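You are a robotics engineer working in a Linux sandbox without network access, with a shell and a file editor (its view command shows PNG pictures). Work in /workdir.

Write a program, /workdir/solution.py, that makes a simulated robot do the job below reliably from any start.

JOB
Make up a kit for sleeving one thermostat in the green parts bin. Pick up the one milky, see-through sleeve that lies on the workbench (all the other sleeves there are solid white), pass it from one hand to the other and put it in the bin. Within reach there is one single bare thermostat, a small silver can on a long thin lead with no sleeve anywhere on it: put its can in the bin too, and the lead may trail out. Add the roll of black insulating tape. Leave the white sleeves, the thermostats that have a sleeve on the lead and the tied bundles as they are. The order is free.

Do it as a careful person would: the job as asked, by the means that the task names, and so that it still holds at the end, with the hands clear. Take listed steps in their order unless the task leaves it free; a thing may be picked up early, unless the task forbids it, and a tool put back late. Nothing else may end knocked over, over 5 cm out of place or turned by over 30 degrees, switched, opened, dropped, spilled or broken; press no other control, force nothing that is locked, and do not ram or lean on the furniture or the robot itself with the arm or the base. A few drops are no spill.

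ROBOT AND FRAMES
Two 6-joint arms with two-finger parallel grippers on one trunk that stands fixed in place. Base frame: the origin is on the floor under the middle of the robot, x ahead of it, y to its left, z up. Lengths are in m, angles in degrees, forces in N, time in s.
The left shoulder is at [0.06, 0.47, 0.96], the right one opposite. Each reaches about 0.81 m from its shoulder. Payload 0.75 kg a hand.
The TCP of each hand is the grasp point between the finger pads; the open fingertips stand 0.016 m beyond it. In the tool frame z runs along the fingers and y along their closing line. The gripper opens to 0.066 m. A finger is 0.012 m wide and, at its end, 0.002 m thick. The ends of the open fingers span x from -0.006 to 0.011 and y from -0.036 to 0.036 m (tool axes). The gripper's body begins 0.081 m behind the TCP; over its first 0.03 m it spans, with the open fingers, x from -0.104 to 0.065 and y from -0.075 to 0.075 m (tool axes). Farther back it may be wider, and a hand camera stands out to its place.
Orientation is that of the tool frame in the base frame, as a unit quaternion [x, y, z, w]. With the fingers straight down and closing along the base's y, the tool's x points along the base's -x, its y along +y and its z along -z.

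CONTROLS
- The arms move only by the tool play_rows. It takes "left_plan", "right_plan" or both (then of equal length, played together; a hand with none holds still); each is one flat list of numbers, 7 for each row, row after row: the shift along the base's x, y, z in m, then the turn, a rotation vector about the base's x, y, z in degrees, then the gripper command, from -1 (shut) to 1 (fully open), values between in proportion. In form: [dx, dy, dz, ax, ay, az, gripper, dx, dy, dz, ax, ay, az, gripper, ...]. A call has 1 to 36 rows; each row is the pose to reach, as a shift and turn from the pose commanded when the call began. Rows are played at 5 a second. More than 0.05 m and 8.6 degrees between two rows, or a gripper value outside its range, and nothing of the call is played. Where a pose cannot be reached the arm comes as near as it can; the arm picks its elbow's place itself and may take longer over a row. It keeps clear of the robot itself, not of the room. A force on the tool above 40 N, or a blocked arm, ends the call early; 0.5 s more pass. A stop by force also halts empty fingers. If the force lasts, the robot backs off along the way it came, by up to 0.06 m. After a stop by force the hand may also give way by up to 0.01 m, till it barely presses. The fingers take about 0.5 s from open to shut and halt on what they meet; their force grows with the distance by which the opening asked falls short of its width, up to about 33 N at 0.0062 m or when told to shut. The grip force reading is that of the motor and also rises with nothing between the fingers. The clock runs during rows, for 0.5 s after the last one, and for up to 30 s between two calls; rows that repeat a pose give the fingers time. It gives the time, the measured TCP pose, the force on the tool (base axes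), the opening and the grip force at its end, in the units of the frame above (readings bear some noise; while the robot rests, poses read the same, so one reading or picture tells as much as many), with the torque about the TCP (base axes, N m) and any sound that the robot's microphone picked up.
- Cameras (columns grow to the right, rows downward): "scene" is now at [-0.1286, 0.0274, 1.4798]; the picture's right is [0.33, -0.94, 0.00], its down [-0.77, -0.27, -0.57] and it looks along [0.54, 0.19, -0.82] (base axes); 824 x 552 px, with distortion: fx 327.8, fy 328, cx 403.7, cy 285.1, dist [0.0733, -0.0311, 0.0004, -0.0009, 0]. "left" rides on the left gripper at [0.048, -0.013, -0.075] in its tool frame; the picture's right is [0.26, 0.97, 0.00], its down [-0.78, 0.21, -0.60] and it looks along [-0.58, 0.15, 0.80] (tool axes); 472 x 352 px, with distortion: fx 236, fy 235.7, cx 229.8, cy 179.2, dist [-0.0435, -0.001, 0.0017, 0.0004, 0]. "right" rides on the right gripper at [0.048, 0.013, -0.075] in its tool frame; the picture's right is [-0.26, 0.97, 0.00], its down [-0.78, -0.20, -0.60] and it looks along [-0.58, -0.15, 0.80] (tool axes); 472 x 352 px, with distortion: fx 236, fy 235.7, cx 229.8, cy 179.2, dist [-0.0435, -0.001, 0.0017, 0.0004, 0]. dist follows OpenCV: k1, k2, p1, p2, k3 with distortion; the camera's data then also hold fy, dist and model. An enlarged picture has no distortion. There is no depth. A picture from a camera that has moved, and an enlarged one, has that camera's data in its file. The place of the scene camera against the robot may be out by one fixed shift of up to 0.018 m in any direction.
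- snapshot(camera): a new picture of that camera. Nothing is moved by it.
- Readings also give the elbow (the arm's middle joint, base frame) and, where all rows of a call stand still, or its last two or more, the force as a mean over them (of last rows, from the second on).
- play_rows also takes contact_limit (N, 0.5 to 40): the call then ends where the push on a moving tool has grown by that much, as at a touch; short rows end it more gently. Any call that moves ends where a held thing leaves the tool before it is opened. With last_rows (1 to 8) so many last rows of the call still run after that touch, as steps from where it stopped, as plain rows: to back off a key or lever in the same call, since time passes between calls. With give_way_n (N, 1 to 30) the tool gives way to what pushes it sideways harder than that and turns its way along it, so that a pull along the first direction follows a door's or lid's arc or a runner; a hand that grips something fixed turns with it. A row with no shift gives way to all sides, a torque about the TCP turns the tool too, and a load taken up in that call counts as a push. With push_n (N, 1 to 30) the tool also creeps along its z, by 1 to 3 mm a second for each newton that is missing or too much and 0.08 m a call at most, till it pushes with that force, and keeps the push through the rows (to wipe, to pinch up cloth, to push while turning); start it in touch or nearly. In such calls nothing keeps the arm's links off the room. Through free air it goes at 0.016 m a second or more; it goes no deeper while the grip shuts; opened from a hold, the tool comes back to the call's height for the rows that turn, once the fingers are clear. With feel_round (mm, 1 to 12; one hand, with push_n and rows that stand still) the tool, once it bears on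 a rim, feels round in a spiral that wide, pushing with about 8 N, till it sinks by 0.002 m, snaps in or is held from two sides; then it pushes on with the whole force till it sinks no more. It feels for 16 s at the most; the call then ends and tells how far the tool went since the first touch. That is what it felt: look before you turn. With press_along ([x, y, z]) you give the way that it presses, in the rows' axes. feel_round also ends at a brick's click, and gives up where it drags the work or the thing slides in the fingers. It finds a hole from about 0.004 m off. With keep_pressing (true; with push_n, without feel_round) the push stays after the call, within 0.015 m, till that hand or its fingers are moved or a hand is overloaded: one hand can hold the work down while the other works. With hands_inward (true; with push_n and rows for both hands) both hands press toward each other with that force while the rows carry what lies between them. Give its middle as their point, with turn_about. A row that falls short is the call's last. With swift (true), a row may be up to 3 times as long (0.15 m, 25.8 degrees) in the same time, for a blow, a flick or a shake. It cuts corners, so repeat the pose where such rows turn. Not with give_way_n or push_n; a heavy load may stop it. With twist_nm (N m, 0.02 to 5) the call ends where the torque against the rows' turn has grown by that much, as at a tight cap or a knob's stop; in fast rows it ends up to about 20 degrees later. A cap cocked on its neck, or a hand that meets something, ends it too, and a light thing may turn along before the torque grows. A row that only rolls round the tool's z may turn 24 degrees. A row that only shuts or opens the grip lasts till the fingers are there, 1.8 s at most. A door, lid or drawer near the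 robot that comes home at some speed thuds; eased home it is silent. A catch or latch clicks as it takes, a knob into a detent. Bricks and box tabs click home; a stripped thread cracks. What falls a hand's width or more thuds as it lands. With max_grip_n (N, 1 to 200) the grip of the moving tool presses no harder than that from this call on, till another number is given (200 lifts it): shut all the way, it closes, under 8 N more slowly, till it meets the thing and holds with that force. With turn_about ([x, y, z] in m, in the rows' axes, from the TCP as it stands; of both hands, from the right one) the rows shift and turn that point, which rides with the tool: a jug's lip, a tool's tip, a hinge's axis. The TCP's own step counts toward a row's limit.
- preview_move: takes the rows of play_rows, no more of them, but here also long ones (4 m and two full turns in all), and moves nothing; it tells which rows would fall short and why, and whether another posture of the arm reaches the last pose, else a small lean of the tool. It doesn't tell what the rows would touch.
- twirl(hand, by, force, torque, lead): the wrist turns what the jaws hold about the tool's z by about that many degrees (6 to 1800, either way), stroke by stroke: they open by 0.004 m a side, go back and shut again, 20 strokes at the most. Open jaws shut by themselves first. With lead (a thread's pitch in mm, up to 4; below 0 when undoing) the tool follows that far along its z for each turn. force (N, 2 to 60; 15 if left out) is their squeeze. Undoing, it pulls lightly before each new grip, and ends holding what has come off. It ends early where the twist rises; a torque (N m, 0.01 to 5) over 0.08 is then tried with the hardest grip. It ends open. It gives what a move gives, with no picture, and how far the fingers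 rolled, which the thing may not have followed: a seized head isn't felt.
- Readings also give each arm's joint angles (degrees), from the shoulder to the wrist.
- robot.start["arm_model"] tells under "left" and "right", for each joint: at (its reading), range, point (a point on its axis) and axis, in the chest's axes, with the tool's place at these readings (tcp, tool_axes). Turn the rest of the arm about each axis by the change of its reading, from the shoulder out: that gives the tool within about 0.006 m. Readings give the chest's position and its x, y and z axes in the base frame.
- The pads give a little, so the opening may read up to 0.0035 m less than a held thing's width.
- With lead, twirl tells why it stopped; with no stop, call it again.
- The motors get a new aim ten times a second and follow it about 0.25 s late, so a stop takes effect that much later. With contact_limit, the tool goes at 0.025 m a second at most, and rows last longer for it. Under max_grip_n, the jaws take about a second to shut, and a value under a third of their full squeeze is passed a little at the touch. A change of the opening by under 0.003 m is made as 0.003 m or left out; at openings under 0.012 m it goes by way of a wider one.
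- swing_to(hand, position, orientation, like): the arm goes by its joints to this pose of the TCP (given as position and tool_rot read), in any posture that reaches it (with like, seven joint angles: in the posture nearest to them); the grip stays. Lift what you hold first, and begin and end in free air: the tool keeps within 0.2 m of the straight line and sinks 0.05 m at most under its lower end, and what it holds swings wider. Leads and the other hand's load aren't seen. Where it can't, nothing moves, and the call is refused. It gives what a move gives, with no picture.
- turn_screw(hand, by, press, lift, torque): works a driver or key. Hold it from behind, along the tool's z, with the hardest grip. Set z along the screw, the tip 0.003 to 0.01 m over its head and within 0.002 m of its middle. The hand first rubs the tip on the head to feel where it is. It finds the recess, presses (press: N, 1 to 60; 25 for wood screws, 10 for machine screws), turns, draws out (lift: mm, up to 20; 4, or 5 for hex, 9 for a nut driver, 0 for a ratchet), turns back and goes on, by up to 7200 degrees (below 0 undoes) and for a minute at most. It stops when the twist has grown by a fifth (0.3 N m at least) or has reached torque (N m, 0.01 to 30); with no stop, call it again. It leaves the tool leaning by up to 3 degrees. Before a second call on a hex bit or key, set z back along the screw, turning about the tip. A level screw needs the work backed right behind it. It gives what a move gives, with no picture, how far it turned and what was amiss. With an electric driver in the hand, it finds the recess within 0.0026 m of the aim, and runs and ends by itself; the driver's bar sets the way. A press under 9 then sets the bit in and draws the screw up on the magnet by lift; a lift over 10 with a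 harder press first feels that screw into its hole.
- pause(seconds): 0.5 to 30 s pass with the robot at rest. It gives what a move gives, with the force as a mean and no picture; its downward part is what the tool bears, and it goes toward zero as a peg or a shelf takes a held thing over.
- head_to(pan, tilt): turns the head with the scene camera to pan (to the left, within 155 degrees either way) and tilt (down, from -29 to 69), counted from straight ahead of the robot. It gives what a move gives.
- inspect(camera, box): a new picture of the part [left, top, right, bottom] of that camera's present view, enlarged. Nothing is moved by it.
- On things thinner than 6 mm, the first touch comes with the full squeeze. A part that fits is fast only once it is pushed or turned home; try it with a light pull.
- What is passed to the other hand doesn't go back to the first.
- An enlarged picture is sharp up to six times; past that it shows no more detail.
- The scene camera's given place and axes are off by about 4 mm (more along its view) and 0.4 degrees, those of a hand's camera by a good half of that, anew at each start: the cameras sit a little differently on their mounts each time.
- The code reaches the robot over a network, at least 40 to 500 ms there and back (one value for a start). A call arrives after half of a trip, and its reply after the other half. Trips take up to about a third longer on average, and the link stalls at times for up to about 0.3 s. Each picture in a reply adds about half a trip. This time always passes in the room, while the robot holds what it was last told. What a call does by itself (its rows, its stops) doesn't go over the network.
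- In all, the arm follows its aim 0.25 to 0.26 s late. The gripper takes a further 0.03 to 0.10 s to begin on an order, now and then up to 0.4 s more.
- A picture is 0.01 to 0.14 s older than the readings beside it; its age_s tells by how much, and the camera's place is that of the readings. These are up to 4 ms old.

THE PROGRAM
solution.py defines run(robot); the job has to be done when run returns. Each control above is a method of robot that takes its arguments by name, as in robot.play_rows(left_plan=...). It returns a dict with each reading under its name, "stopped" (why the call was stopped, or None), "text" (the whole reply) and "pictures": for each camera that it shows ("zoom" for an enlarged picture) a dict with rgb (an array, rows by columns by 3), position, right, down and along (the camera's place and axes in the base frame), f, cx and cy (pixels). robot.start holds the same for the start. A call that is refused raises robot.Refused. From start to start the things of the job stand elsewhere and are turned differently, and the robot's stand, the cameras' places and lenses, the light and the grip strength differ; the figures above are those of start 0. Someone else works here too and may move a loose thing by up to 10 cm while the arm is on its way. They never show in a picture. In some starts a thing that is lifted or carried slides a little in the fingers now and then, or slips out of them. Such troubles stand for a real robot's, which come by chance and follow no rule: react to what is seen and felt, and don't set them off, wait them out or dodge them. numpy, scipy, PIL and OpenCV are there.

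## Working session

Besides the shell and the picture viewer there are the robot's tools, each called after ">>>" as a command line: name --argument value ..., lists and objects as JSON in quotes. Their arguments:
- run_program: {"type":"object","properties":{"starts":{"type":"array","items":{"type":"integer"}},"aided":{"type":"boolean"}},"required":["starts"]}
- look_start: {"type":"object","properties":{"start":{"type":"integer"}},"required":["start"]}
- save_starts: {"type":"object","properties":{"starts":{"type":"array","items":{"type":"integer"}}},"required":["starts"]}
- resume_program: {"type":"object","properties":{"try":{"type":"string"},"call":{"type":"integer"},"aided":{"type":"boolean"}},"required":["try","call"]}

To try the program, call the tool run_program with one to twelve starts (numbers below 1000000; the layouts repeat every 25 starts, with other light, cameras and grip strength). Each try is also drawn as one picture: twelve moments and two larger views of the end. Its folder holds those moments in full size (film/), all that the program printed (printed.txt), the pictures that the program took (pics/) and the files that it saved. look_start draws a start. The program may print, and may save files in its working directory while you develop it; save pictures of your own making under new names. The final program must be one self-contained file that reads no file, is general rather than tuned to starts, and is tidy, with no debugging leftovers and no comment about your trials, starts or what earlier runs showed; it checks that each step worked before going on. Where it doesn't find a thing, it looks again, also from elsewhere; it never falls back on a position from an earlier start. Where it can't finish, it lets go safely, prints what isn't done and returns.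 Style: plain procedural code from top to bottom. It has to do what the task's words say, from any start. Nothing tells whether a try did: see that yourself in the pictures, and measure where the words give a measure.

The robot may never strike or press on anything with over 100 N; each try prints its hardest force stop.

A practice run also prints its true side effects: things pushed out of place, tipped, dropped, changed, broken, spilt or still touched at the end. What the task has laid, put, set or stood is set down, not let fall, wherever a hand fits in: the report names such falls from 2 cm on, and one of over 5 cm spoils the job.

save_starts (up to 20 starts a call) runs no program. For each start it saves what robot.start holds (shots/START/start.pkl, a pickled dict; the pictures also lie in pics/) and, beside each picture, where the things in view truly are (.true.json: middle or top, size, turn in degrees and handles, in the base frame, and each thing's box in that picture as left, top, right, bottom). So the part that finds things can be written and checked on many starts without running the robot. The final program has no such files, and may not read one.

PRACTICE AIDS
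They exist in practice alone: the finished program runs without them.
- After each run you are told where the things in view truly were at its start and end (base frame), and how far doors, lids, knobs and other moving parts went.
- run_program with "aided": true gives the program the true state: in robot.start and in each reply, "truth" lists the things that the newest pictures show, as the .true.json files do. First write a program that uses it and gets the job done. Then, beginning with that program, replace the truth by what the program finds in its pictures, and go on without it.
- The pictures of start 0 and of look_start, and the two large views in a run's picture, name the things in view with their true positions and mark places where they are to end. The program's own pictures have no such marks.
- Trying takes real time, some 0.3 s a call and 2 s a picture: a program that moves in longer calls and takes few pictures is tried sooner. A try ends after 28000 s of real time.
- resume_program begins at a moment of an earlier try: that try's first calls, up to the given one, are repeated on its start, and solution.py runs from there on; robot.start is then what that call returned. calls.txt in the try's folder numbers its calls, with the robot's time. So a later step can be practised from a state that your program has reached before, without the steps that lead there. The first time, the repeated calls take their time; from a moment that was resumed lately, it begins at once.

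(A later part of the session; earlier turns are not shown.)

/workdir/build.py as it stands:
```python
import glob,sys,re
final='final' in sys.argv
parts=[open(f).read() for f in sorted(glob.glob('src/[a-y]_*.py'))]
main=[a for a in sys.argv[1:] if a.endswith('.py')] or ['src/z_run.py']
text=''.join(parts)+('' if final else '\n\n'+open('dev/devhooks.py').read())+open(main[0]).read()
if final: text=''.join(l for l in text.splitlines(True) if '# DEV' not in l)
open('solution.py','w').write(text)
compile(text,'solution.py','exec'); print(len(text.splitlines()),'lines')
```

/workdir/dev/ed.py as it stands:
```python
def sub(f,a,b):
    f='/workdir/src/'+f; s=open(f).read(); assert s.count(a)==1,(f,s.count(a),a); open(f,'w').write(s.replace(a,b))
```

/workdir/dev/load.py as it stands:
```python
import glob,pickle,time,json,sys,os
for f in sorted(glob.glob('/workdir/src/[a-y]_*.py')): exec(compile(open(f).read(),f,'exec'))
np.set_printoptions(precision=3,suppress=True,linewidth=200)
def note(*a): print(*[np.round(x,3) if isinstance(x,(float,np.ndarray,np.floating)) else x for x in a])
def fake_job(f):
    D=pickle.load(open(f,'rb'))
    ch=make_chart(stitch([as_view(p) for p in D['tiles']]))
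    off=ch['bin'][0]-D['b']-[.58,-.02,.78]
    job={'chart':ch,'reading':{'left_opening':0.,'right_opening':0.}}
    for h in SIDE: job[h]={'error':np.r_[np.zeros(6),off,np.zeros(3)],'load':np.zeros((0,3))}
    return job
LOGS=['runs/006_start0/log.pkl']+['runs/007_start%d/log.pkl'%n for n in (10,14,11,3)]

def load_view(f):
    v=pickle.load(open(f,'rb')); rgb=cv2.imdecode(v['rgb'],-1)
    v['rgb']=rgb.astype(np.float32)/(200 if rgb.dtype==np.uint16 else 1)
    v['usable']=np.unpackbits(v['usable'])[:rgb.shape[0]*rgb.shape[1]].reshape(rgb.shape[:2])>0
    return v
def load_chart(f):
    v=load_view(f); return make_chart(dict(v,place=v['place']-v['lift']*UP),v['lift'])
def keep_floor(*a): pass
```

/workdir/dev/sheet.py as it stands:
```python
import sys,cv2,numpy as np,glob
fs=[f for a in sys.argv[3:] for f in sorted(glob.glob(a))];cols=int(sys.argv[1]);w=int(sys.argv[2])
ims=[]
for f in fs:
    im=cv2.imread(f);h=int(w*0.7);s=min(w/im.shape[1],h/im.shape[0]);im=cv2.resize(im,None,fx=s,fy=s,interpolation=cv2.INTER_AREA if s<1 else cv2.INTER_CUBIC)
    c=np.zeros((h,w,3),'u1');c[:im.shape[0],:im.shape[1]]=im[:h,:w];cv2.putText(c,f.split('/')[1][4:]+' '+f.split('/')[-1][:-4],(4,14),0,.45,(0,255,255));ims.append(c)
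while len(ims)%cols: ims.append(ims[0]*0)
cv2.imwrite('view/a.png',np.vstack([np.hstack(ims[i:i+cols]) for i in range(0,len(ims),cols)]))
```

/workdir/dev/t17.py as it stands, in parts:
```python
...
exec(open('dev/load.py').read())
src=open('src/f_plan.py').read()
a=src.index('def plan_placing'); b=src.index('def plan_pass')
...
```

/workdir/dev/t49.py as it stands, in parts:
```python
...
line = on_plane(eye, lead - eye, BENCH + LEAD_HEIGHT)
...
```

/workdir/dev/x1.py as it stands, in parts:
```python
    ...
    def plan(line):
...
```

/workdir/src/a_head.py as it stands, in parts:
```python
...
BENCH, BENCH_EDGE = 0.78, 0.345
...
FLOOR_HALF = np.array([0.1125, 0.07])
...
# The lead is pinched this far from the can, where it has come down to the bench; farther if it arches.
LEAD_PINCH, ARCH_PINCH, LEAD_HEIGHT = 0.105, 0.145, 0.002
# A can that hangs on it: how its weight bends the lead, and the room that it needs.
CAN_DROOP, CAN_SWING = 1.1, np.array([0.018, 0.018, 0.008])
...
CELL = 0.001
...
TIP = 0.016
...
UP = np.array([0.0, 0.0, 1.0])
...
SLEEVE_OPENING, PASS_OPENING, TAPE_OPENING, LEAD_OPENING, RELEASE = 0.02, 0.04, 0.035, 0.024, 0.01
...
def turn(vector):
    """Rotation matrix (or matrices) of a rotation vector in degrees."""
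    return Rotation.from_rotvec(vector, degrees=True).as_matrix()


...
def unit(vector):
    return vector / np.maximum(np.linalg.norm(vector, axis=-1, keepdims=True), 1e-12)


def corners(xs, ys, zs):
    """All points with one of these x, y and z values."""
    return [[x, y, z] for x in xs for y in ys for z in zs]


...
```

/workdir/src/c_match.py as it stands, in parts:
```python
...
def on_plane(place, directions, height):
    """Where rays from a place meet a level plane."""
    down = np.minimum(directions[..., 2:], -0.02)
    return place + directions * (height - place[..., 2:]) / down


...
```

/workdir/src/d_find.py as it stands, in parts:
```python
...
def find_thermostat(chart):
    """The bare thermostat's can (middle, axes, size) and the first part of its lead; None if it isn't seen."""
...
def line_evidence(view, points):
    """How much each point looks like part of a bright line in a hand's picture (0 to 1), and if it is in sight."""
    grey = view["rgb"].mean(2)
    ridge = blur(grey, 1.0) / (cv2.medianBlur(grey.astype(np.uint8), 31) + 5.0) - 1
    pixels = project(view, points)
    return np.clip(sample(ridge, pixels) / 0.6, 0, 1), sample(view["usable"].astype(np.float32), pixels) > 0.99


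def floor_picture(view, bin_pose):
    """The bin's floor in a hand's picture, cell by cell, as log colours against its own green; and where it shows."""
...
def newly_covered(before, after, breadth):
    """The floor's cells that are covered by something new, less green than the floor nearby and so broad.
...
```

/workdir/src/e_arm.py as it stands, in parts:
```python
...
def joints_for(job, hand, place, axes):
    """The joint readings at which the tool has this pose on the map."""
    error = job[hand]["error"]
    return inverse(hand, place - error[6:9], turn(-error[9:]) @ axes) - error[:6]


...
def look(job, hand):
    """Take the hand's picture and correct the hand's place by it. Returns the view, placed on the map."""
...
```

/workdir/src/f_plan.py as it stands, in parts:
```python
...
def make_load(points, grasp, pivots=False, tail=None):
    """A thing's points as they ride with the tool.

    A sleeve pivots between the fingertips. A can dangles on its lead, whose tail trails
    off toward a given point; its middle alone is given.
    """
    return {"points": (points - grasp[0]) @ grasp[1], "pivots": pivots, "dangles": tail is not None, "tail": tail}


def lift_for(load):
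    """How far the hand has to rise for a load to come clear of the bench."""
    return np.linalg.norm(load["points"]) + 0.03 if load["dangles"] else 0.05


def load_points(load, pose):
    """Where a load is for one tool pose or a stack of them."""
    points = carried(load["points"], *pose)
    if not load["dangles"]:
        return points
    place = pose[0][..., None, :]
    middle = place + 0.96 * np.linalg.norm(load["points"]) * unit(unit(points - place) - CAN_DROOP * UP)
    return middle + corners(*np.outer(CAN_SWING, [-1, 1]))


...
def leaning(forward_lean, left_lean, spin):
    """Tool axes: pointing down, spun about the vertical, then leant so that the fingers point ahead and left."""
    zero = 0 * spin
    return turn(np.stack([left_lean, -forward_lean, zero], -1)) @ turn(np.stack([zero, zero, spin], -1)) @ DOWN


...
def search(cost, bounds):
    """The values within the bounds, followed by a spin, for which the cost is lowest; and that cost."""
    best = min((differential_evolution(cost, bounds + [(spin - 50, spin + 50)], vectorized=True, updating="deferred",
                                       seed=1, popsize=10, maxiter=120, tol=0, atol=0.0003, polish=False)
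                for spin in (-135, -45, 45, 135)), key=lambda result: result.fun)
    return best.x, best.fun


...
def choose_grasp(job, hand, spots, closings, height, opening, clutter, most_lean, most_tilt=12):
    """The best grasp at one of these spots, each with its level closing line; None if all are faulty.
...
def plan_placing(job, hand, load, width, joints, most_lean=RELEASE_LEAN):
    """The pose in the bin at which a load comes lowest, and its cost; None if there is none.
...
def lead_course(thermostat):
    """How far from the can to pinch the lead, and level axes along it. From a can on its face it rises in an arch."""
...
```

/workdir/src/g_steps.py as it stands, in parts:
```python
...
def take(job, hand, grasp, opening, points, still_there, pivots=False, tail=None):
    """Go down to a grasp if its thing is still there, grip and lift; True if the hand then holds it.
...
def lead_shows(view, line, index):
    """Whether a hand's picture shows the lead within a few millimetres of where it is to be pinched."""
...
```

View /workdir/view/a.png

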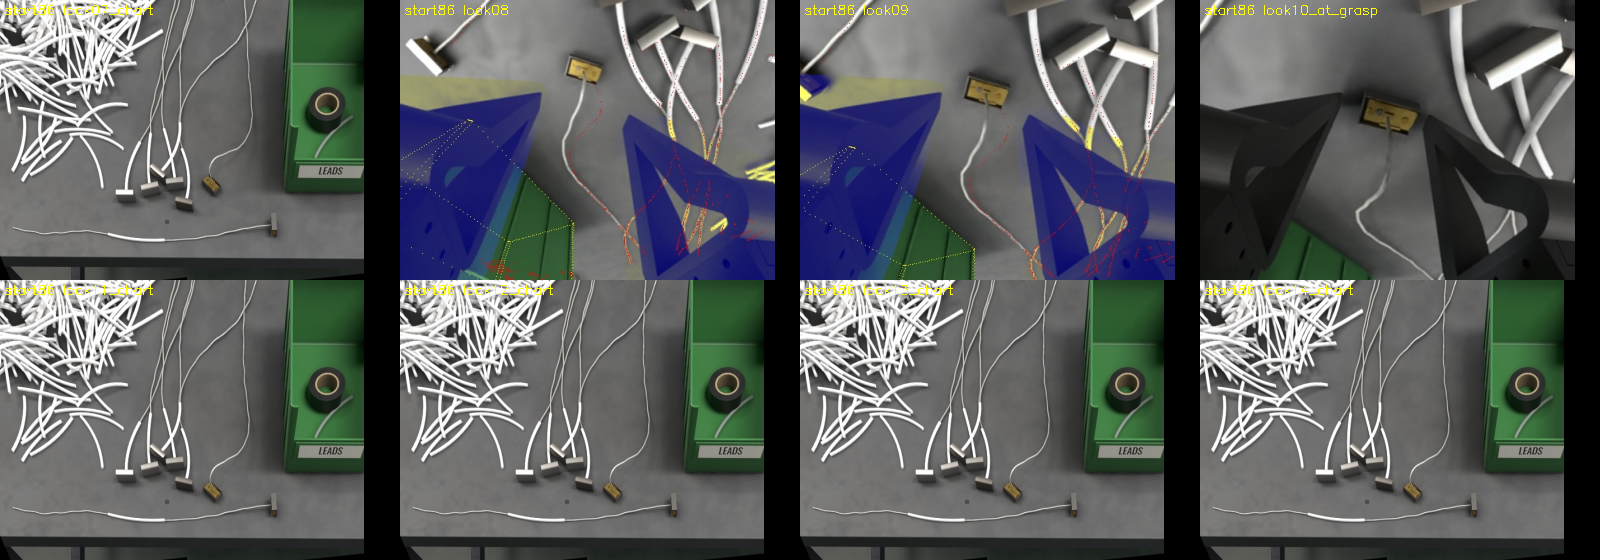

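```bash
cd /workdir && cat > dev/t55.py <<'E'
import sys
exec(open('dev/t49.py').read().split("if __name__")[0])
for hang in (.105,.115,.125,.135,.145):
    index = np.clip(np.argmax(np.linalg.norm(line - middle, axis=1) > hang), 8, len(line) - 9)
    pinch, closing = line[index], np.cross(UP, unit(line[index + 8] - line[index - 8]))
    heading = np.cross(closing, UP)
    straight, tail = pinch[None] - hang * heading, pinch + 0.4 * heading + 0.2 * UP
    print('hang',hang,pinch,heading)
    for vf in sys.argv[5:]:
        v=load_view(vf); part = line[max(index - 30, 0):index + 10:2]
        across = np.cross(UP, unit(part[-1] - part[0]))
        ev, ins = line_evidence(v, part[:, None] + np.outer(np.linspace(-0.005, 0.005, 11), across)); print('   ',(ev*ins).max(1).round(1))
    f=choose_grasp(job, "left", pinch[None], closing[None], 0.0, LEAD_OPENING, clutter, 24)
    f=choose_grasp(job, "left", pinch[None], closing[None], 0.0, LEAD_OPENING, clutter, 40)
    if f: plan_placing(job,'left',make_load(straight,f[0],False,tail),0.,joints_for(job,'left',*f[0]))
E
python3 dev/t55.py 039_start86 11 0.018 0.001; python3 dev/t55.py 039_start86 07 0.018 0.001 runs/039_start86/view08.pkl runs/039_start86/view09.pkl
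```

```text
[0.429 0.07  0.78 ] around 0.03 507 thin 0.97 share 0.73 score 174
[0.507 0.013 0.782] [ 0.916 -0.402  0.   ] [ 0.572 -0.13   0.78 ] [ 0.953 -0.206 -0.148 -2.287 -0.128 -0.747 -0.01  -0.005 -0.001  0.516 -0.492 -0.01 ]
hang 0.105 [0.507 0.013 0.782] [ 0.916 -0.402  0.   ]
grasp left 0 -24 6 0.013 0.0 0.001
grasp left 0 -36 0 0.008 0.0 0.0
placing left 0.257 [-42.474  32.259  87.231  60.776 -23.486  -3.672] low -9 mean -1 top 7
placing left 0.271 [-47.287  38.646 107.281  67.788 -17.537  -5.638] low 9 mean 17 top 25
placing left 0.078 [-50.79   10.289 134.258  63.917 -27.63  -23.834] low 36 mean 44 top 52
hang 0.115 [0.516 0.009 0.782] [ 0.949 -0.315  0.   ]
grasp left 0 -20 12 0.017 0.0 0.0
grasp left 0 -36 6 0.016 0.0 0.001
placing left 0.259 [-39.703  38.021  95.222  63.707 -20.89    2.797] low -9 mean -1 top 7
placing left 0.274 [-42.941  43.393 115.224  67.923 -15.595   1.095] low 9 mean 17 top 25
placing left 0.072 [-48.02   10.616 135.33   64.573 -28.071 -23.359] low 29 mean 37 top 45
hang 0.125 [0.527 0.007 0.782] [ 0.993 -0.121  0.   ]
grasp left 0 -20 12 0.027 0.0 0.005
grasp left 0 -20 12 0.027 0.0 0.005
placing left 0.262 [-47.03   49.975 113.205  67.733 -11.857  15.749] low -9 mean -1 top 7
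placing left 0.054 [-55.418  11.906 134.338  64.73  -25.643 -21.737] low 9 mean 17 top 25
hang 0.135 [0.538 0.006 0.782] [ 0.998 -0.065  0.   ]
grasp left 0 -20 12 0.031 0.0 0.007
grasp left 0 -20 12 0.031 0.0 0.007
placing left 0.05 [-53.563  12.011 137.492  66.728 -25.711 -20.219] low 3 mean 11 top 19
hang 0.145 [0.549 0.006 0.782] [ 0.998  0.057 -0.   ]
grasp left 0 -24 12 0.283 0.007 0.015
grasp left 0 -24 12 0.283 0.007 0.015
[0.473 0.072 0.78 ] around 0.03 469 thin 0.96 share 0.65 score 152
[0.551 0.01  0.782] [ 0.885 -0.466  0.   ] [ 0.572 -0.13   0.78 ] [ 0.785 -0.181 -0.099 -2.138  0.076 -0.979 -0.012 -0.006  0.001  0.219 -0.389  0.098]
hang 0.105 [0.551 0.01  0.782] [ 0.885 -0.466  0.   ]
    [0.  0.  0.  0.  0.  0.  0.  0.  0.  0.1 0.3 0.4 0.5 0.6 0.8 1.  1.  1.  1.  1. ]
    [0.  0.1 0.3 0.4 0.2 0.  0.  0.  0.  0.  0.1 0.2 0.2 0.2 0.2 0.3 0.4 0.5 0.8 1. ]
grasp left 0 -24 6 0.013 0.0 0.001
grasp left 0 -40 0 0.009 0.0 0.0
placing left 0.258 [-40.137  28.747  84.247  58.242 -26.829  -6.542] low -9 mean -1 top 7
placing left 0.08 [-49.107   3.746 128.584  58.171 -32.601 -31.647] low 34 mean 42 top 50
hang 0.115 [0.56  0.006 0.782] [ 0.922 -0.388  0.   ]
    [0.  0.  0.  0.  0.2 0.3 0.5 0.6 0.7 0.9 1.  1.  1.  1.  1.  1.  1.  1.  1.  1. ]
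    [0.  0.  0.  0.  0.  0.2 0.2 0.2 0.2 0.3 0.4 0.5 0.7 1.  1.  1.  1.  1.  1.  1. ]
grasp left 0 -24 12 0.017 0.0 0.0
grasp left 0 -40 6 0.015 0.0 0.0
placing left 0.259 [-37.763  33.996  92.778  63.007 -24.324  -0.693] low -9 mean -1 top 7
placing left 0.074 [-47.021   3.28  129.618  58.362 -33.681 -32.232] low 27 mean 35 top 43
hang 0.125 [0.57  0.003 0.782] [ 0.976 -0.217  0.   ]
    [0.3 0.5 0.6 0.7 1.  1.  1.  1.  1.  1.  1.  1.  1.  1.  1.  1.  1.  1.  1.  1. ]
    [0.1 0.2 0.2 0.2 0.3 0.4 0.6 0.8 1.  1.  1.  1.  1.  1.  1.  1.  1.  1.  1.  1. ]
grasp left 0 -24 12 0.315 0.017 0.007
grasp left 0 -36 12 0.026 0.0 0.003
placing left 0.262 [-37.108  44.923 103.046  66.707 -18.246  10.236] low -9 mean -1 top 7
placing left 0.065 [-44.976   6.243 131.347  58.5   -32.703 -29.956] low 18 mean 26 top 34
hang 0.135 [0.581 0.001 0.782] [ 0.992 -0.129  0.   ]
    [1. 1. 1. 1. 1. 1. 1. 1. 1. 1. 1. 1. 1. 1. 1. 1. 1. 1. 1. 1.]
    [0.5 0.7 1.  1.  1.  1.  1.  1.  1.  1.  1.  1.  1.  1.  1.  1.  1.  1.  1.  1. ]
grasp left 0 -24 12 0.466 0.045 0.011
grasp left 0 -32 12 0.242 0.001 0.009
hang 0.145 [0.591 0.    0.782] [ 1.    -0.019  0.   ]
    [1. 1. 1. 1. 1. 1. 1. 1. 1. 1. 1. 1. 1. 1. 1. 1. 1. 1. 1. 1.]
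    [1. 1. 1. 1. 1. 1. 1. 1. 1. 1. 1. 1. 1. 1. 1. 1. 1. 1. 1. 1.]
grasp left 0 -24 12 0.566 0.063 0.016
grasp left 0 -40 12 0.296 0.009 0.016
```

```bash
cd /workdir && sed -i 's/LEAD_PINCH, ARCH_PINCH, LEAD_HEIGHT = 0.105, 0.145, 0.002/LEAD_PINCH, ARCH_PINCH, LEAD_HEIGHT = 0.105, 0.125, 0.002/' src/a_head.py && python3 build.py dev/m_thermo.py
```

```text
1737 lines
```

>>> resume_program --try "036_start86" --call 127

```text
start 86: the program ran to its end; ended at 537 s after 94 calls; force stops 0; side effects: none; picture: runs/040_start86/film.png
truly, at the start (base frame, m): milky sleeve middle [0.524, 0.04, 0.782], turned -90.0 degrees; green parts bin middle [0.58, -0.12, 0.842], turned -90.0 degrees; thermostat middle [0.617, 0.064, 0.789], turned -104.0 degrees; insulating tape middle [0.466, 0.048, 0.789], turned -96.0 degrees; sleeved thermostat middle [0.438, 0.127, 0.789], turned -102.0 degrees; lead wire middle [0.39, 0.203, 0.782]; half-fitted sleeve middle [0.382, 0.213, 0.782], turned 84.0 degrees; half-sleeved thermostat middle [0.402, -0.029, 0.789], turned 4.0 degrees; sleeved thermostat middle [0.472, 0.143, 0.789], turned -82.0 degrees; sleeved thermostat middle [0.463, 0.186, 0.789], turned -76.0 degrees; sleeved thermostat middle [0.451, 0.23, 0.789], turned -90.0 degrees; fitted sleeve middle [0.491, 0.125, 0.785], turned 5.0 degrees; sleeved thermostat middle [0.489, 0.172, 0.789], turned -130.0 degrees; fitted sleeve middle [0.526, 0.153, 0.785], turned 12.0 degrees; fitted sleeve middle [0.517, 0.19, 0.785], turned 0.0 degrees; fitted sleeve middle [0.537, 0.148, 0.788], turned -19.0 degrees
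truly, at the end (base frame, m): milky sleeve middle [0.561, -0.131, 0.786], turned 138.0 degrees; green parts bin middle [0.58, -0.12, 0.842], turned -90.0 degrees; thermostat middle [0.508, -0.027, 0.789], turned 146.0 degrees; insulating tape middle [0.598, -0.119, 0.796], turned -105.0 degrees; wide sleeve bundle middle [0.429, -0.428, 0.809], turned -90.0 degrees; sleeve middle [0.52, 0.383, 0.782], turned -44.0 degrees; half-fitted sleeve middle [0.382, 0.213, 0.782], turned 84.0 degrees; sleeve middle [0.523, 0.362, 0.782], turned 132.0 degrees; lead wire middle [0.39, 0.203, 0.782]; sleeve middle [0.547, 0.418, 0.782], turned 168.0 degrees; sleeved thermostat middle [0.451, 0.23, 0.789], turned -90.0 degrees; sleeve middle [0.547, 0.382, 0.784], turned -40.0 degrees; sleeve middle [0.56, 0.504, 0.782], turned -28.0 degrees
Not done: the milky sleeve isn't known to be in the bin.
Not done: the tape isn't known to be in the bin.
Not done: the bare thermostat isn't known to be in the bin.
Not done: the sleeve wasn't passed from one hand to the other.
```

```bash
cd /workdir && R=runs/040_start86; awk '/===== bare/{p=1} p' $R/notes.txt | grep -v "^travel" | cut -c1-170 | sed -n 18,80p; python3 dev/sheet.py 4 400 $(ls $R/look*.jpg | sed -n 11,22p)
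```

```text
move left 434 [ 1.4  1.2 -1.2] [0.052 0.135 0.226] 0.0289 False F 27
move left 437 [-0.2 -0.8  2.6] [-0.231 -0.089  0.205] 0.0289 True F 6
grip left 438.3 0.0439 0.044 0.2 None
move left 441.5 [-0.247 -0.415 -0.384] [0.022 0.027 0.472] 0.044 False F 9
move left 448.5 [-0.3  0.3  1.3] [-0.458 -0.229 -0.115] 0.044 False F 12
chart -> 11 [ 0.572 -0.13   0.78 ] -0.1315 -0.004302
[0.428 0.069 0.78 ] around 0.03 508 thin 0.96 share 0.65 score 152
===== bare thermostat 1 448.5
[0.428 0.069 0.78 ] around 0.03 508 thin 0.96 share 0.65 score 152
grasp left 0 -16 12 0.03 0 0.007
grip left 452.3 0.024 0.0241 0.2 None
move left 461.1 [-1.3 -0.3 -0. ] [-0.052  0.196 -0.254] 0.0241 False F 7
look left True [-0.7 -1.1 -0.2] [-0.23   0.334 -0.012] [2.2 1.3 0.8] 425/470 99/99
   -> look12 [0.503 0.027 0.875]
lead evidence 20 [1. 1. 1. 1. 1. 1. 1. 1. 1. 1. 1. 1. 1. 1. 1. 1. 1. 1. 1. 1.]
move left 463.4 [ 0.6 -1.2  2.7] [-0.117 -0.461  0.051] 0.0241 False F 18
look left True [1.9 0.7 0.1] [-0.187  0.051 -0.148] [2.2 1.1 0.8] 262/306 100/100
   -> look13 [0.518 0.019 0.841]
lead evidence 20 [1. 1. 1. 1. 1. 1. 1. 1. 1. 1. 1. 1. 1. 1. 1. 1. 1. 1. 1. 1.]
move left 466.5 [ 1.7 -1.6  7.7] [-0.219 -0.183 -0.021] 0.0244 True F 33
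grip left 468 0 0 22.3 None
move left 472.9 [ 0.   1.4 -3.7] [0.462 0.191 0.022] 0 False F 28
can seen 0.1031
placing left 0.05042 [-56.7  11.9 133.4  63.9 -25.2 -21.7] low 5 mean 13 top 21
move left 482.4 [ 0.2  0.3 -3.5] [ 0.226  0.617 -0.568] 0 False F 28
look left True [-1.  -0.6 -1.6] [ 0.347  0.599 -0.55 ] [3.7 2.9 2.3] 0/0 140/140
   -> look15 [ 0.4 -0.1  1.1]
move left 484.8 [1.  1.4 4.3] [-0.349 -0.282  0.017] 0 False F 18
look left False [0. 0. 0.] [0. 0. 0.] [4.3 3.6 3.2] 0/0 0/0
   -> look16 [ 0.5 -0.1  1.1]
move left 489.8 [ 1.4 -0.6  2.1] [-0.27   0.085 -0.158] 0 True F 28
grip left 491.3 0.012 0.0118 0.1 None
move left 496 [-0.7 -2.4 -3.7] [ 0.175  0.384 -0.291] 0.0118 False F 31
move left 504.7 [0.1 0.4 2.5] [-0.229 -0.573  0.344] 0.0118 False F 11
chart -> 19 [ 0.572 -0.13   0.78 ] -0.1598 -0.004302
grip right 507.2 0.066 0.0655 0.1 None
move right 518.1 [0.531 0.581 0.969] [ 0.262 -0.469 -0.116] 0.0655 False F 9
look right True [ 0.412 -0.495 -0.123] [ 0.101 -0.126  0.301] [2.5 0.7 0.8] 280/594 219/219
   -> look20 [ 0.508 -0.125  0.981]
area 0 True
===== bare thermostat 2 518.1
[ 0.51 -0.03  0.78] around 0.42 279 thin 0.98 share 0.68 score 114
grasp left 0 -24 12 0.5455 0.05915 0.016
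grasp left 0 24 12 0.5525 0.06076 0.015
move right 528.2 [-0.2 -0.5 -0.8] [-0.115  0.344  0.229] 0.0655 False F 14
chart -> 22 [ 0.572 -0.131  0.78 ] -0.1732 -0.004302
[ 0.51 -0.03  0.78] around 0.42 277 thin 0.98 share 0.67 score 112
===== bare thermostat 3 528.2
[ 0.51 -0.03  0.78] around 0.42 277 thin 0.98 share 0.67 score 112
grasp left 0 -24 12 0.5457 0.05918 0.016
grasp left 1 -28 -12 0.5341 0.05774 0.013
chart -> 23 [ 0.572 -0.131  0.78 ] -0.16 -0.004302
[ 0.51 -0.03  0.78] around 0.41 277 thin 0.98 share 0.67 score 113
===== bare thermostat 4 528.2
[ 0.51 -0.03  0.78] around 0.41 277 thin 0.98 share 0.67 score 113
grasp left 0 -24 12 0.546 0.05923 0.016
grasp left 1 -28 -12 0.5332 0.05757 0.013
chart -> 24 [ 0.572 -0.131  0.78 ] -0.1613 -0.004302
[ 0.51 -0.03  0.78] around 0.42 277 thin 0.98 share 0.67 score 112
===== bare thermostat 5 528.2
[ 0.51 -0.03  0.78] around 0.42 277 thin 0.98 share 0.67 score 112
grasp left 0 -24 12 0.5463 0.05929 0.016
grasp left 1 -28 -12 0.5339 0.0577 0.013
```

View /workdir/view/a.png

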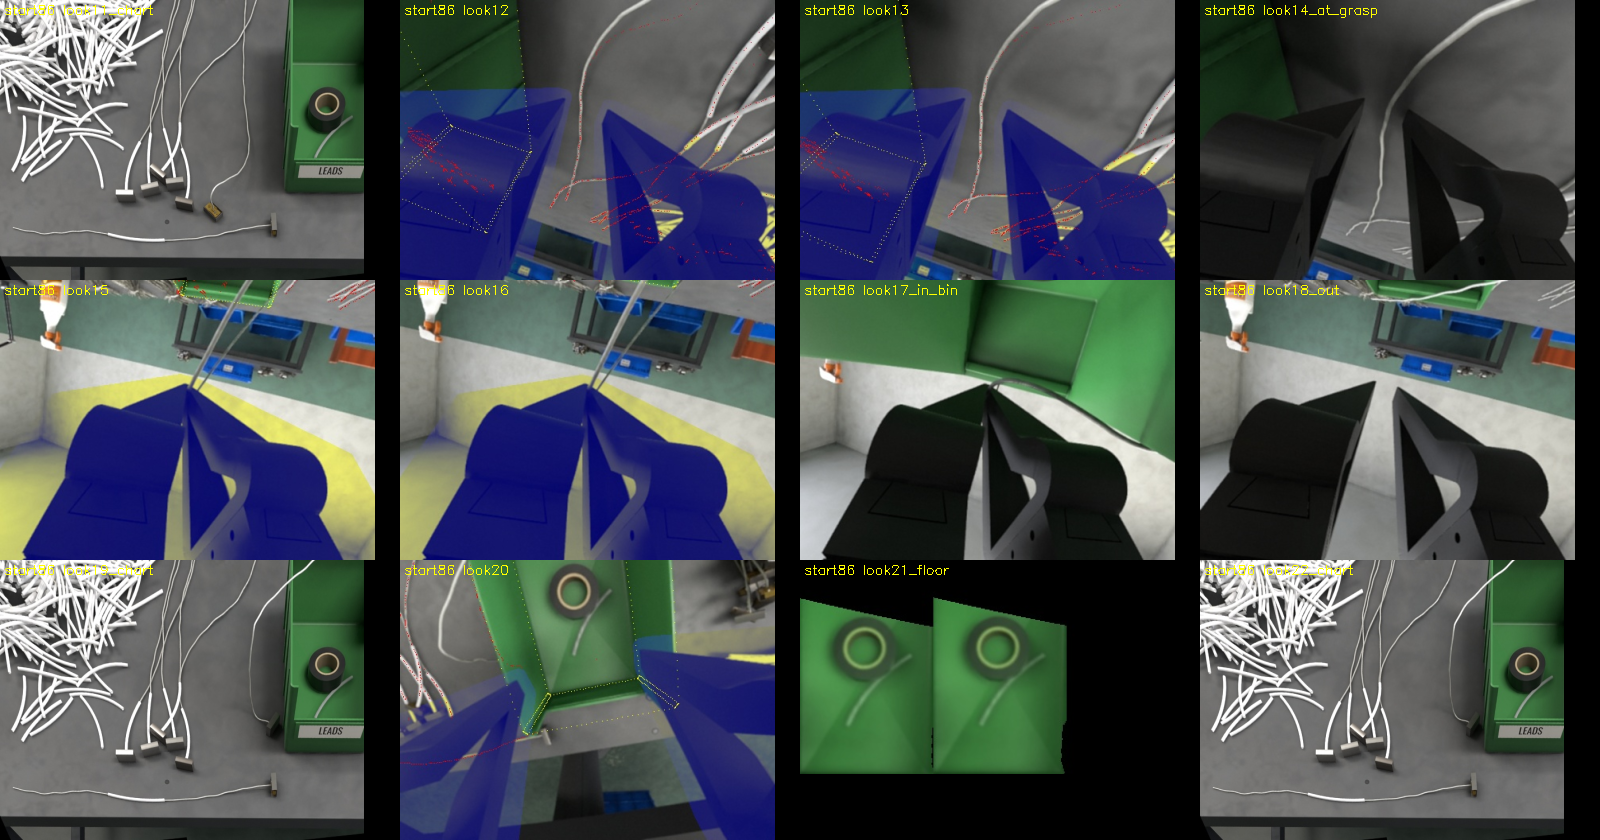

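```bash
cd /workdir && cat > dev/t56.py <<'E'
exec(open('dev/load.py').read())
import re
note=lambda *a:None
rows=[]
for d in sorted(glob.glob('runs/02[3-6]_start*')+glob.glob('runs/03[2-7]_start*')+glob.glob('runs/04*_start*')):
    if not os.path.exists(d+'/notes.txt'): continue
    L=open(d+'/notes.txt').read().splitlines()
    name=None; last=None; prev=None; chart=None; plan=None; used=None; g=None
    for l in L:
        m=re.match(r'\s+-> look(\d+)',l)
        if m: last=int(m.group(1))
        m=re.match(r'chart -> (\d+)',l)
        if m: chart=m.group(1)
        if l.startswith('====='):
            if name is None: prev=last
            name=l.split()[1]; used=chart; plan=None
        if l.startswith('grasp left'): g=[float(x) for x in l.split()[3:5]]
        if l.startswith('placing left') and name=='bare': plan=np.array(re.search(r'\[(.*)\]',l).group(1).split(),float)
        if l.startswith('area'):
            if name=='bare' and plan is not None and l.split()[2]=='True':
                va,vb=[load_view(f'{d}/view{n:02d}.pkl') for n in (prev,last)]
                cov=newly_covered(floor_picture(va,va['bin']),floor_picture(vb,vb['bin']),.011)
                got=np.mean(np.nonzero(cov),1)*CELL-FLOOR_HALF if cov.sum() else np.array([np.nan]*2)
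                ch=load_chart(f'{d}/chart{used}.pkl'); th=find_thermostat(ch)
                if th is not None:
                    middle,axes,size,lead=th; eye=ch['view']['place']; hang=lead_course(th)[0]
                    line = on_plane(eye, lead - eye, BENCH + LEAD_HEIGHT)
                    index = np.clip(np.argmax(np.linalg.norm(line - middle, axis=1) > hang), 8, len(line) - 9)
                    pinch, closing = line[index], np.cross(UP, unit(line[index + 8] - line[index - 8])); heading = np.cross(closing, UP)
                    ahead=np.cross(closing,-UP); up=np.stack([ahead,closing,np.cross(ahead,closing)],-1)
                    ax=turn(ahead*g[1])@turn(closing*g[0])@up; gr=(pinch-ax@[.002,0,TIP],ax)
                    pose=(ch['bin'][0]+ch['bin'][1]@plan[:3]/1000,leaning(*plan[3:]))
                    out=[]
                    for pts in (pinch[None]-hang*heading,np.array([[*middle[:2],pinch[2]]])):
                        out.append(((load_points(make_load(pts,gr,False,pinch),pose).mean(0)-ch['bin'][0])@ch['bin'][1])[:2])
                    c=unit((pinch-middle)[:2]); dev=np.degrees(np.arctan2(heading[0]*c[1]-heading[1]*c[0],c@heading[:2]))
                    print(d[5:],'dev %4.0f'%dev,'tilt',g,'pinch',plan[:2].round(),'straight',(out[0]*1e3).round(),'chord',(out[1]*1e3).round(),'got',(got*1e3).round())
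                    rows.append([dev,out[0][1],out[1][1],got[1],plan[1]/1e3])
            prev=last
r=np.array(rows); r=r[~np.isnan(r[:,3])]
for k in (1,2): print(np.mean(r[:,3]-r[:,k]),np.std(r[:,3]-r[:,k]))
print(np.polyfit(r[:,2]-r[:,1],r[:,3]-r[:,1],1))
E
python3 dev/t56.py
```

```text
Traceback (most recent call last):
  File "/workdir/dev/t56.py", line 17, in <module>
    if l.startswith('grasp left'): g=[float(x) for x in l.split()[3:5]]
                                      ~~~~~^^^
ValueError: could not convert string to float: '0]'
```

```bash
cd /workdir && sed -i "s/if l.startswith('grasp left'): g=/if re.match(r'grasp left \\\\d+ -?\\\\d+ -?\\\\d+ ',l): g=/" dev/t56.py && python3 dev/t56.py
```

```text
Traceback (most recent call last):
  File "/workdir/dev/t56.py", line 31, in <module>
    ax=turn(ahead*g[1])@turn(closing*g[0])@up; gr=(pinch-ax@[.002,0,TIP],ax)
                  ~^^^
TypeError: 'NoneType' object is not subscriptable
```

```bash
cd /workdir && sed -i "s/if name=='bare' and plan is not None and/if name=='bare' and plan is not None and g and/" dev/t56.py && python3 dev/t56.py
```

```text
033_start50 dev    7 tilt [-24.0, 0.0] pinch [-32.  18.] straight [-76.  25.] chord [-77.  19.] got [-59.  21.]
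033_start51 dev    9 tilt [-16.0, 0.0] pinch [-5.  6.] straight [-39.  11.] chord [-40.   4.] got [-11.  13.]
033_start54 dev    8 tilt [-16.0, 0.0] pinch [-38.  13.] straight [-81.  20.] chord [-82.  12.] got [-55.  20.]
033_start58 dev    7 tilt [-8.0, 0.0] pinch [-7. 15.] straight [-41.  20.] chord [-42.  14.] got [-19.  25.]
033_start59 dev    8 tilt [-16.0, 0.0] pinch [-59. -16.] straight [-83. -16.] chord [-83. -23.] got [-58. -21.]
033_start60 dev    8 tilt [-20.0, 0.0] pinch [-30.  16.] straight [-82.  25.] chord [-83.  17.] got [-48.  36.]
033_start66 dev    6 tilt [-12.0, 0.0] pinch [-57.  11.] straight [-80.  14.] chord [-80.   8.] got [-68.  19.]
033_start67 dev    9 tilt [-8.0, 0.0] pinch [-65. -15.] straight [-83. -14.] chord [-83. -21.] got [-55. -11.]
034_start51 dev    9 tilt [-16.0, 0.0] pinch [-19.  13.] straight [-60.  20.] chord [-61.  12.] got [-36.  22.]
034_start59 dev    9 tilt [-16.0, 0.0] pinch [-37.  10.] straight [-76.  16.] chord [-77.   9.] got [-49.  39.]
037_start86 dev   -3 tilt [-24.0, 0.0] pinch [-43.  15.] straight [-90.  12.] chord [-89.  14.] got [-54.  24.]
040_start86 dev  -24 tilt [-16.0, 12.0] pinch [-57.  12.] straight [-84.  23.] chord [-77.  46.] got [nan nan]
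0.004683576255236873 0.007518728081586403
0.01095196554993962 0.007387574858780634
[0.611 0.009]
```

```bash
cd /workdir && python3 - <<'E'
exec(open('dev/ed.py').read())
sub('f_plan.py','''    off toward a given point; its middle alone is given.
''','''    off toward a given point; the places that its middle may take are given.
''')
sub('f_plan.py','''np.linalg.norm(load["points"]) + 0.03''','''np.linalg.norm(load["points"][0]) + 0.03''')
sub('f_plan.py','''    middle = place + 0.96 * np.linalg.norm(load["points"]) * unit(unit(points - place) - CAN_DROOP * UP)
    return middle + corners(*np.outer(CAN_SWING, [-1, 1]))
''','''    middles = place + 0.96 * np.linalg.norm(load["points"][0]) * unit(unit(points - place) - CAN_DROOP * UP)
    return np.concatenate([middles + corner for corner in corners(*np.outer(CAN_SWING, [-1, 1]))], -2)
''')
sub('g_steps.py','''        straight, tail = pinch[None] - hang * heading, pinch + 0.4 * heading + 0.2 * UP
        taken = take(job, "left", found[0], LEAD_OPENING, straight, lambda view: lead_shows(view, line, index),
                     tail=tail)
''','''        # Once lifted, the lead may come straight or keep its bend.
        middles = np.array([pinch - hang * heading, [*middle[:2], pinch[2]]])
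        taken = take(job, "left", found[0], LEAD_OPENING, middles, lambda view: lead_shows(view, line, index),
                     tail=pinch + 0.4 * heading + 0.2 * UP)
''')
E
python3 build.py dev/m_thermo.py
```

```text
1738 lines
```

>>> resume_program --try "036_start86" --call 127

```text
start 86: the program ran to its end; ended at 629 s after 128 calls; force stops 0; side effects: none; picture: runs/041_start86/film.png
truly, at the start (base frame, m): milky sleeve middle [0.524, 0.04, 0.782], turned -90.0 degrees; green parts bin middle [0.58, -0.12, 0.842], turned -90.0 degrees; thermostat middle [0.617, 0.064, 0.789], turned -104.0 degrees; insulating tape middle [0.466, 0.048, 0.789], turned -96.0 degrees; sleeved thermostat middle [0.438, 0.127, 0.789], turned -102.0 degrees; lead wire middle [0.39, 0.203, 0.782]; half-fitted sleeve middle [0.382, 0.213, 0.782], turned 84.0 degrees; half-sleeved thermostat middle [0.402, -0.029, 0.789], turned 4.0 degrees; sleeved thermostat middle [0.472, 0.143, 0.789], turned -82.0 degrees; sleeved thermostat middle [0.463, 0.186, 0.789], turned -76.0 degrees; sleeved thermostat middle [0.451, 0.23, 0.789], turned -90.0 degrees; fitted sleeve middle [0.491, 0.125, 0.785], turned 5.0 degrees; sleeved thermostat middle [0.489, 0.172, 0.789], turned -130.0 degrees; fitted sleeve middle [0.526, 0.153, 0.785], turned 12.0 degrees; fitted sleeve middle [0.517, 0.19, 0.785], turned 0.0 degrees; fitted sleeve middle [0.537, 0.148, 0.788], turned -19.0 degrees
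truly, at the end (base frame, m): milky sleeve middle [0.561, -0.131, 0.786], turned 138.0 degrees; green parts bin middle [0.58, -0.12, 0.842], turned -90.0 degrees; thermostat middle [0.565, 0.089, 0.79], turned -145.0 degrees; insulating tape middle [0.598, -0.119, 0.796], turned -105.0 degrees; wide sleeve bundle middle [0.429, -0.428, 0.809], turned -90.0 degrees; half-fitted sleeve middle [0.382, 0.213, 0.782], turned 84.0 degrees; sleeve middle [0.52, 0.383, 0.782], turned -44.0 degrees; sleeve middle [0.523, 0.362, 0.782], turned 132.0 degrees; lead wire middle [0.39, 0.203, 0.782]; sleeve middle [0.547, 0.418, 0.782], turned 168.0 degrees; sleeved thermostat middle [0.451, 0.23, 0.789], turned -90.0 degrees; sleeve middle [0.547, 0.382, 0.784], turned -40.0 degrees; sleeve middle [0.56, 0.504, 0.782], turned -28.0 degrees
Not done: the milky sleeve isn't known to be in the bin.
Not done: the tape isn't known to be in the bin.
Not done: the bare thermostat isn't known to be in the bin.
Not done: the sleeve wasn't passed from one hand to the other.
```

```bash
cd /workdir && R=runs/041_start86; awk '/===== bare/{p=1} p' $R/notes.txt | grep -v "^travel\|^move\|-> look\|^look\|^grip" | cut -c1-150 | head -40; python3 dev/sheet.py 4 400 $(ls $R/look*.jpg | sed -n 11,22p)
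```

```text
===== bare thermostat 0 410.6
[0.476 0.072 0.78 ] around 0.04 466 thin 0.96 share 0.66 score 154
grasp left 0 -24 12 0.3173 0.01718 0.007
grasp left 0 0 0 3.945e-05 0 0
drawing [-0.045 -0.003  0.   ] 0.1061 0.01524 [-0.037  0.151  0.004]
can seen 0.6315
can seen 0.6638
chart -> 11 [ 0.572 -0.13   0.78 ] -0.1383 -0.004302
[0.432 0.07  0.78 ] around 0.05 503 thin 0.97 share 0.72 score 168
===== bare thermostat 1 448.4
[0.432 0.07  0.78 ] around 0.05 503 thin 0.97 share 0.72 score 168
grasp left 0 -24 12 0.02773 0 0.005
lead evidence 20 [1. 1. 1. 1. 1. 1. 1. 1. 1. 1. 1. 1. 1. 1. 1. 1. 1. 1. 1. 1.]
lead evidence 20 [0.9 0.9 1.  0.9 0.9 0.8 0.8 0.9 0.9 1.  0.9 0.9 1.  1.  1.  1.  1.  1.  1.  1. ]
can seen 0.05586
placing left 0.2693 [-36.   29.4 112.4  61.6 -23.7  20.4] low -9 mean 1 top 11
placing left 0.05389 [-30.   26.7 136.2  54.6 -29.6  21.3] low 17 mean 28 top 39
chart -> 19 [ 0.572 -0.13   0.78 ] -0.1347 -0.004302
area 0 True
===== bare thermostat 2 520.7
chart -> 22 [ 0.574 -0.133  0.78 ] -0.1442 -0.004302
chart -> 23 [ 0.572 -0.128  0.78 ] -0.09541 -0.004303
chart -> 24 [ 0.572 -0.131  0.78 ] -0.154 -0.004303
locate find_thermostat left False
locate find_thermostat left False
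locate find_thermostat left False
locate find_thermostat left False
locate find_thermostat right False
locate find_thermostat right False
locate find_thermostat right False
chart -> 32 [ 0.572 -0.131  0.78 ] -0.1587 -0.004303
area 0 False
```

View /workdir/view/a.png

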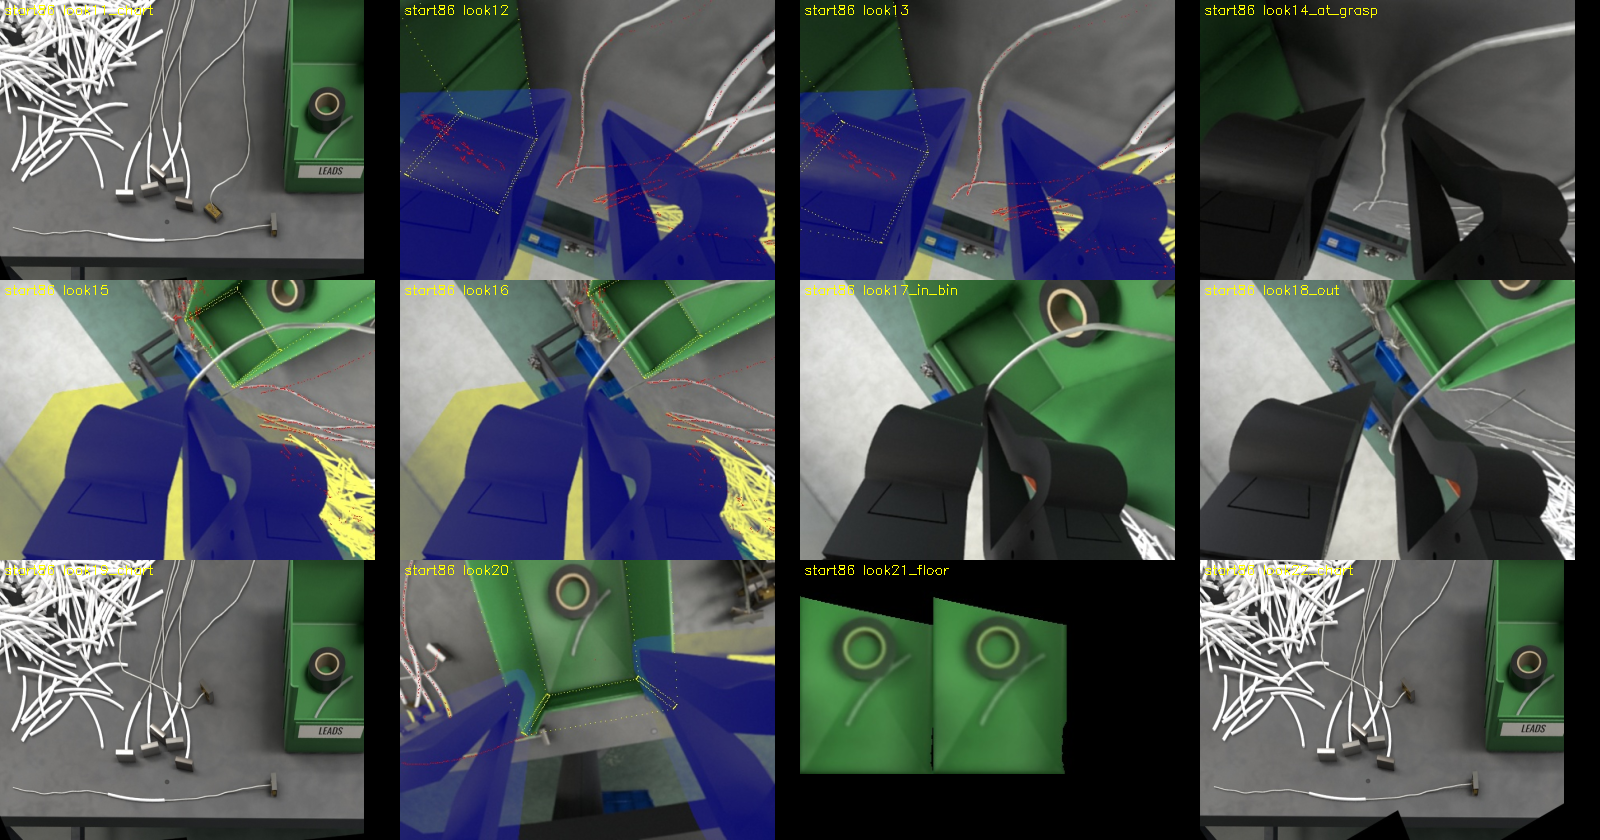

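```bash
cd /workdir && python3 build.py
```

```text
1738 lines
```

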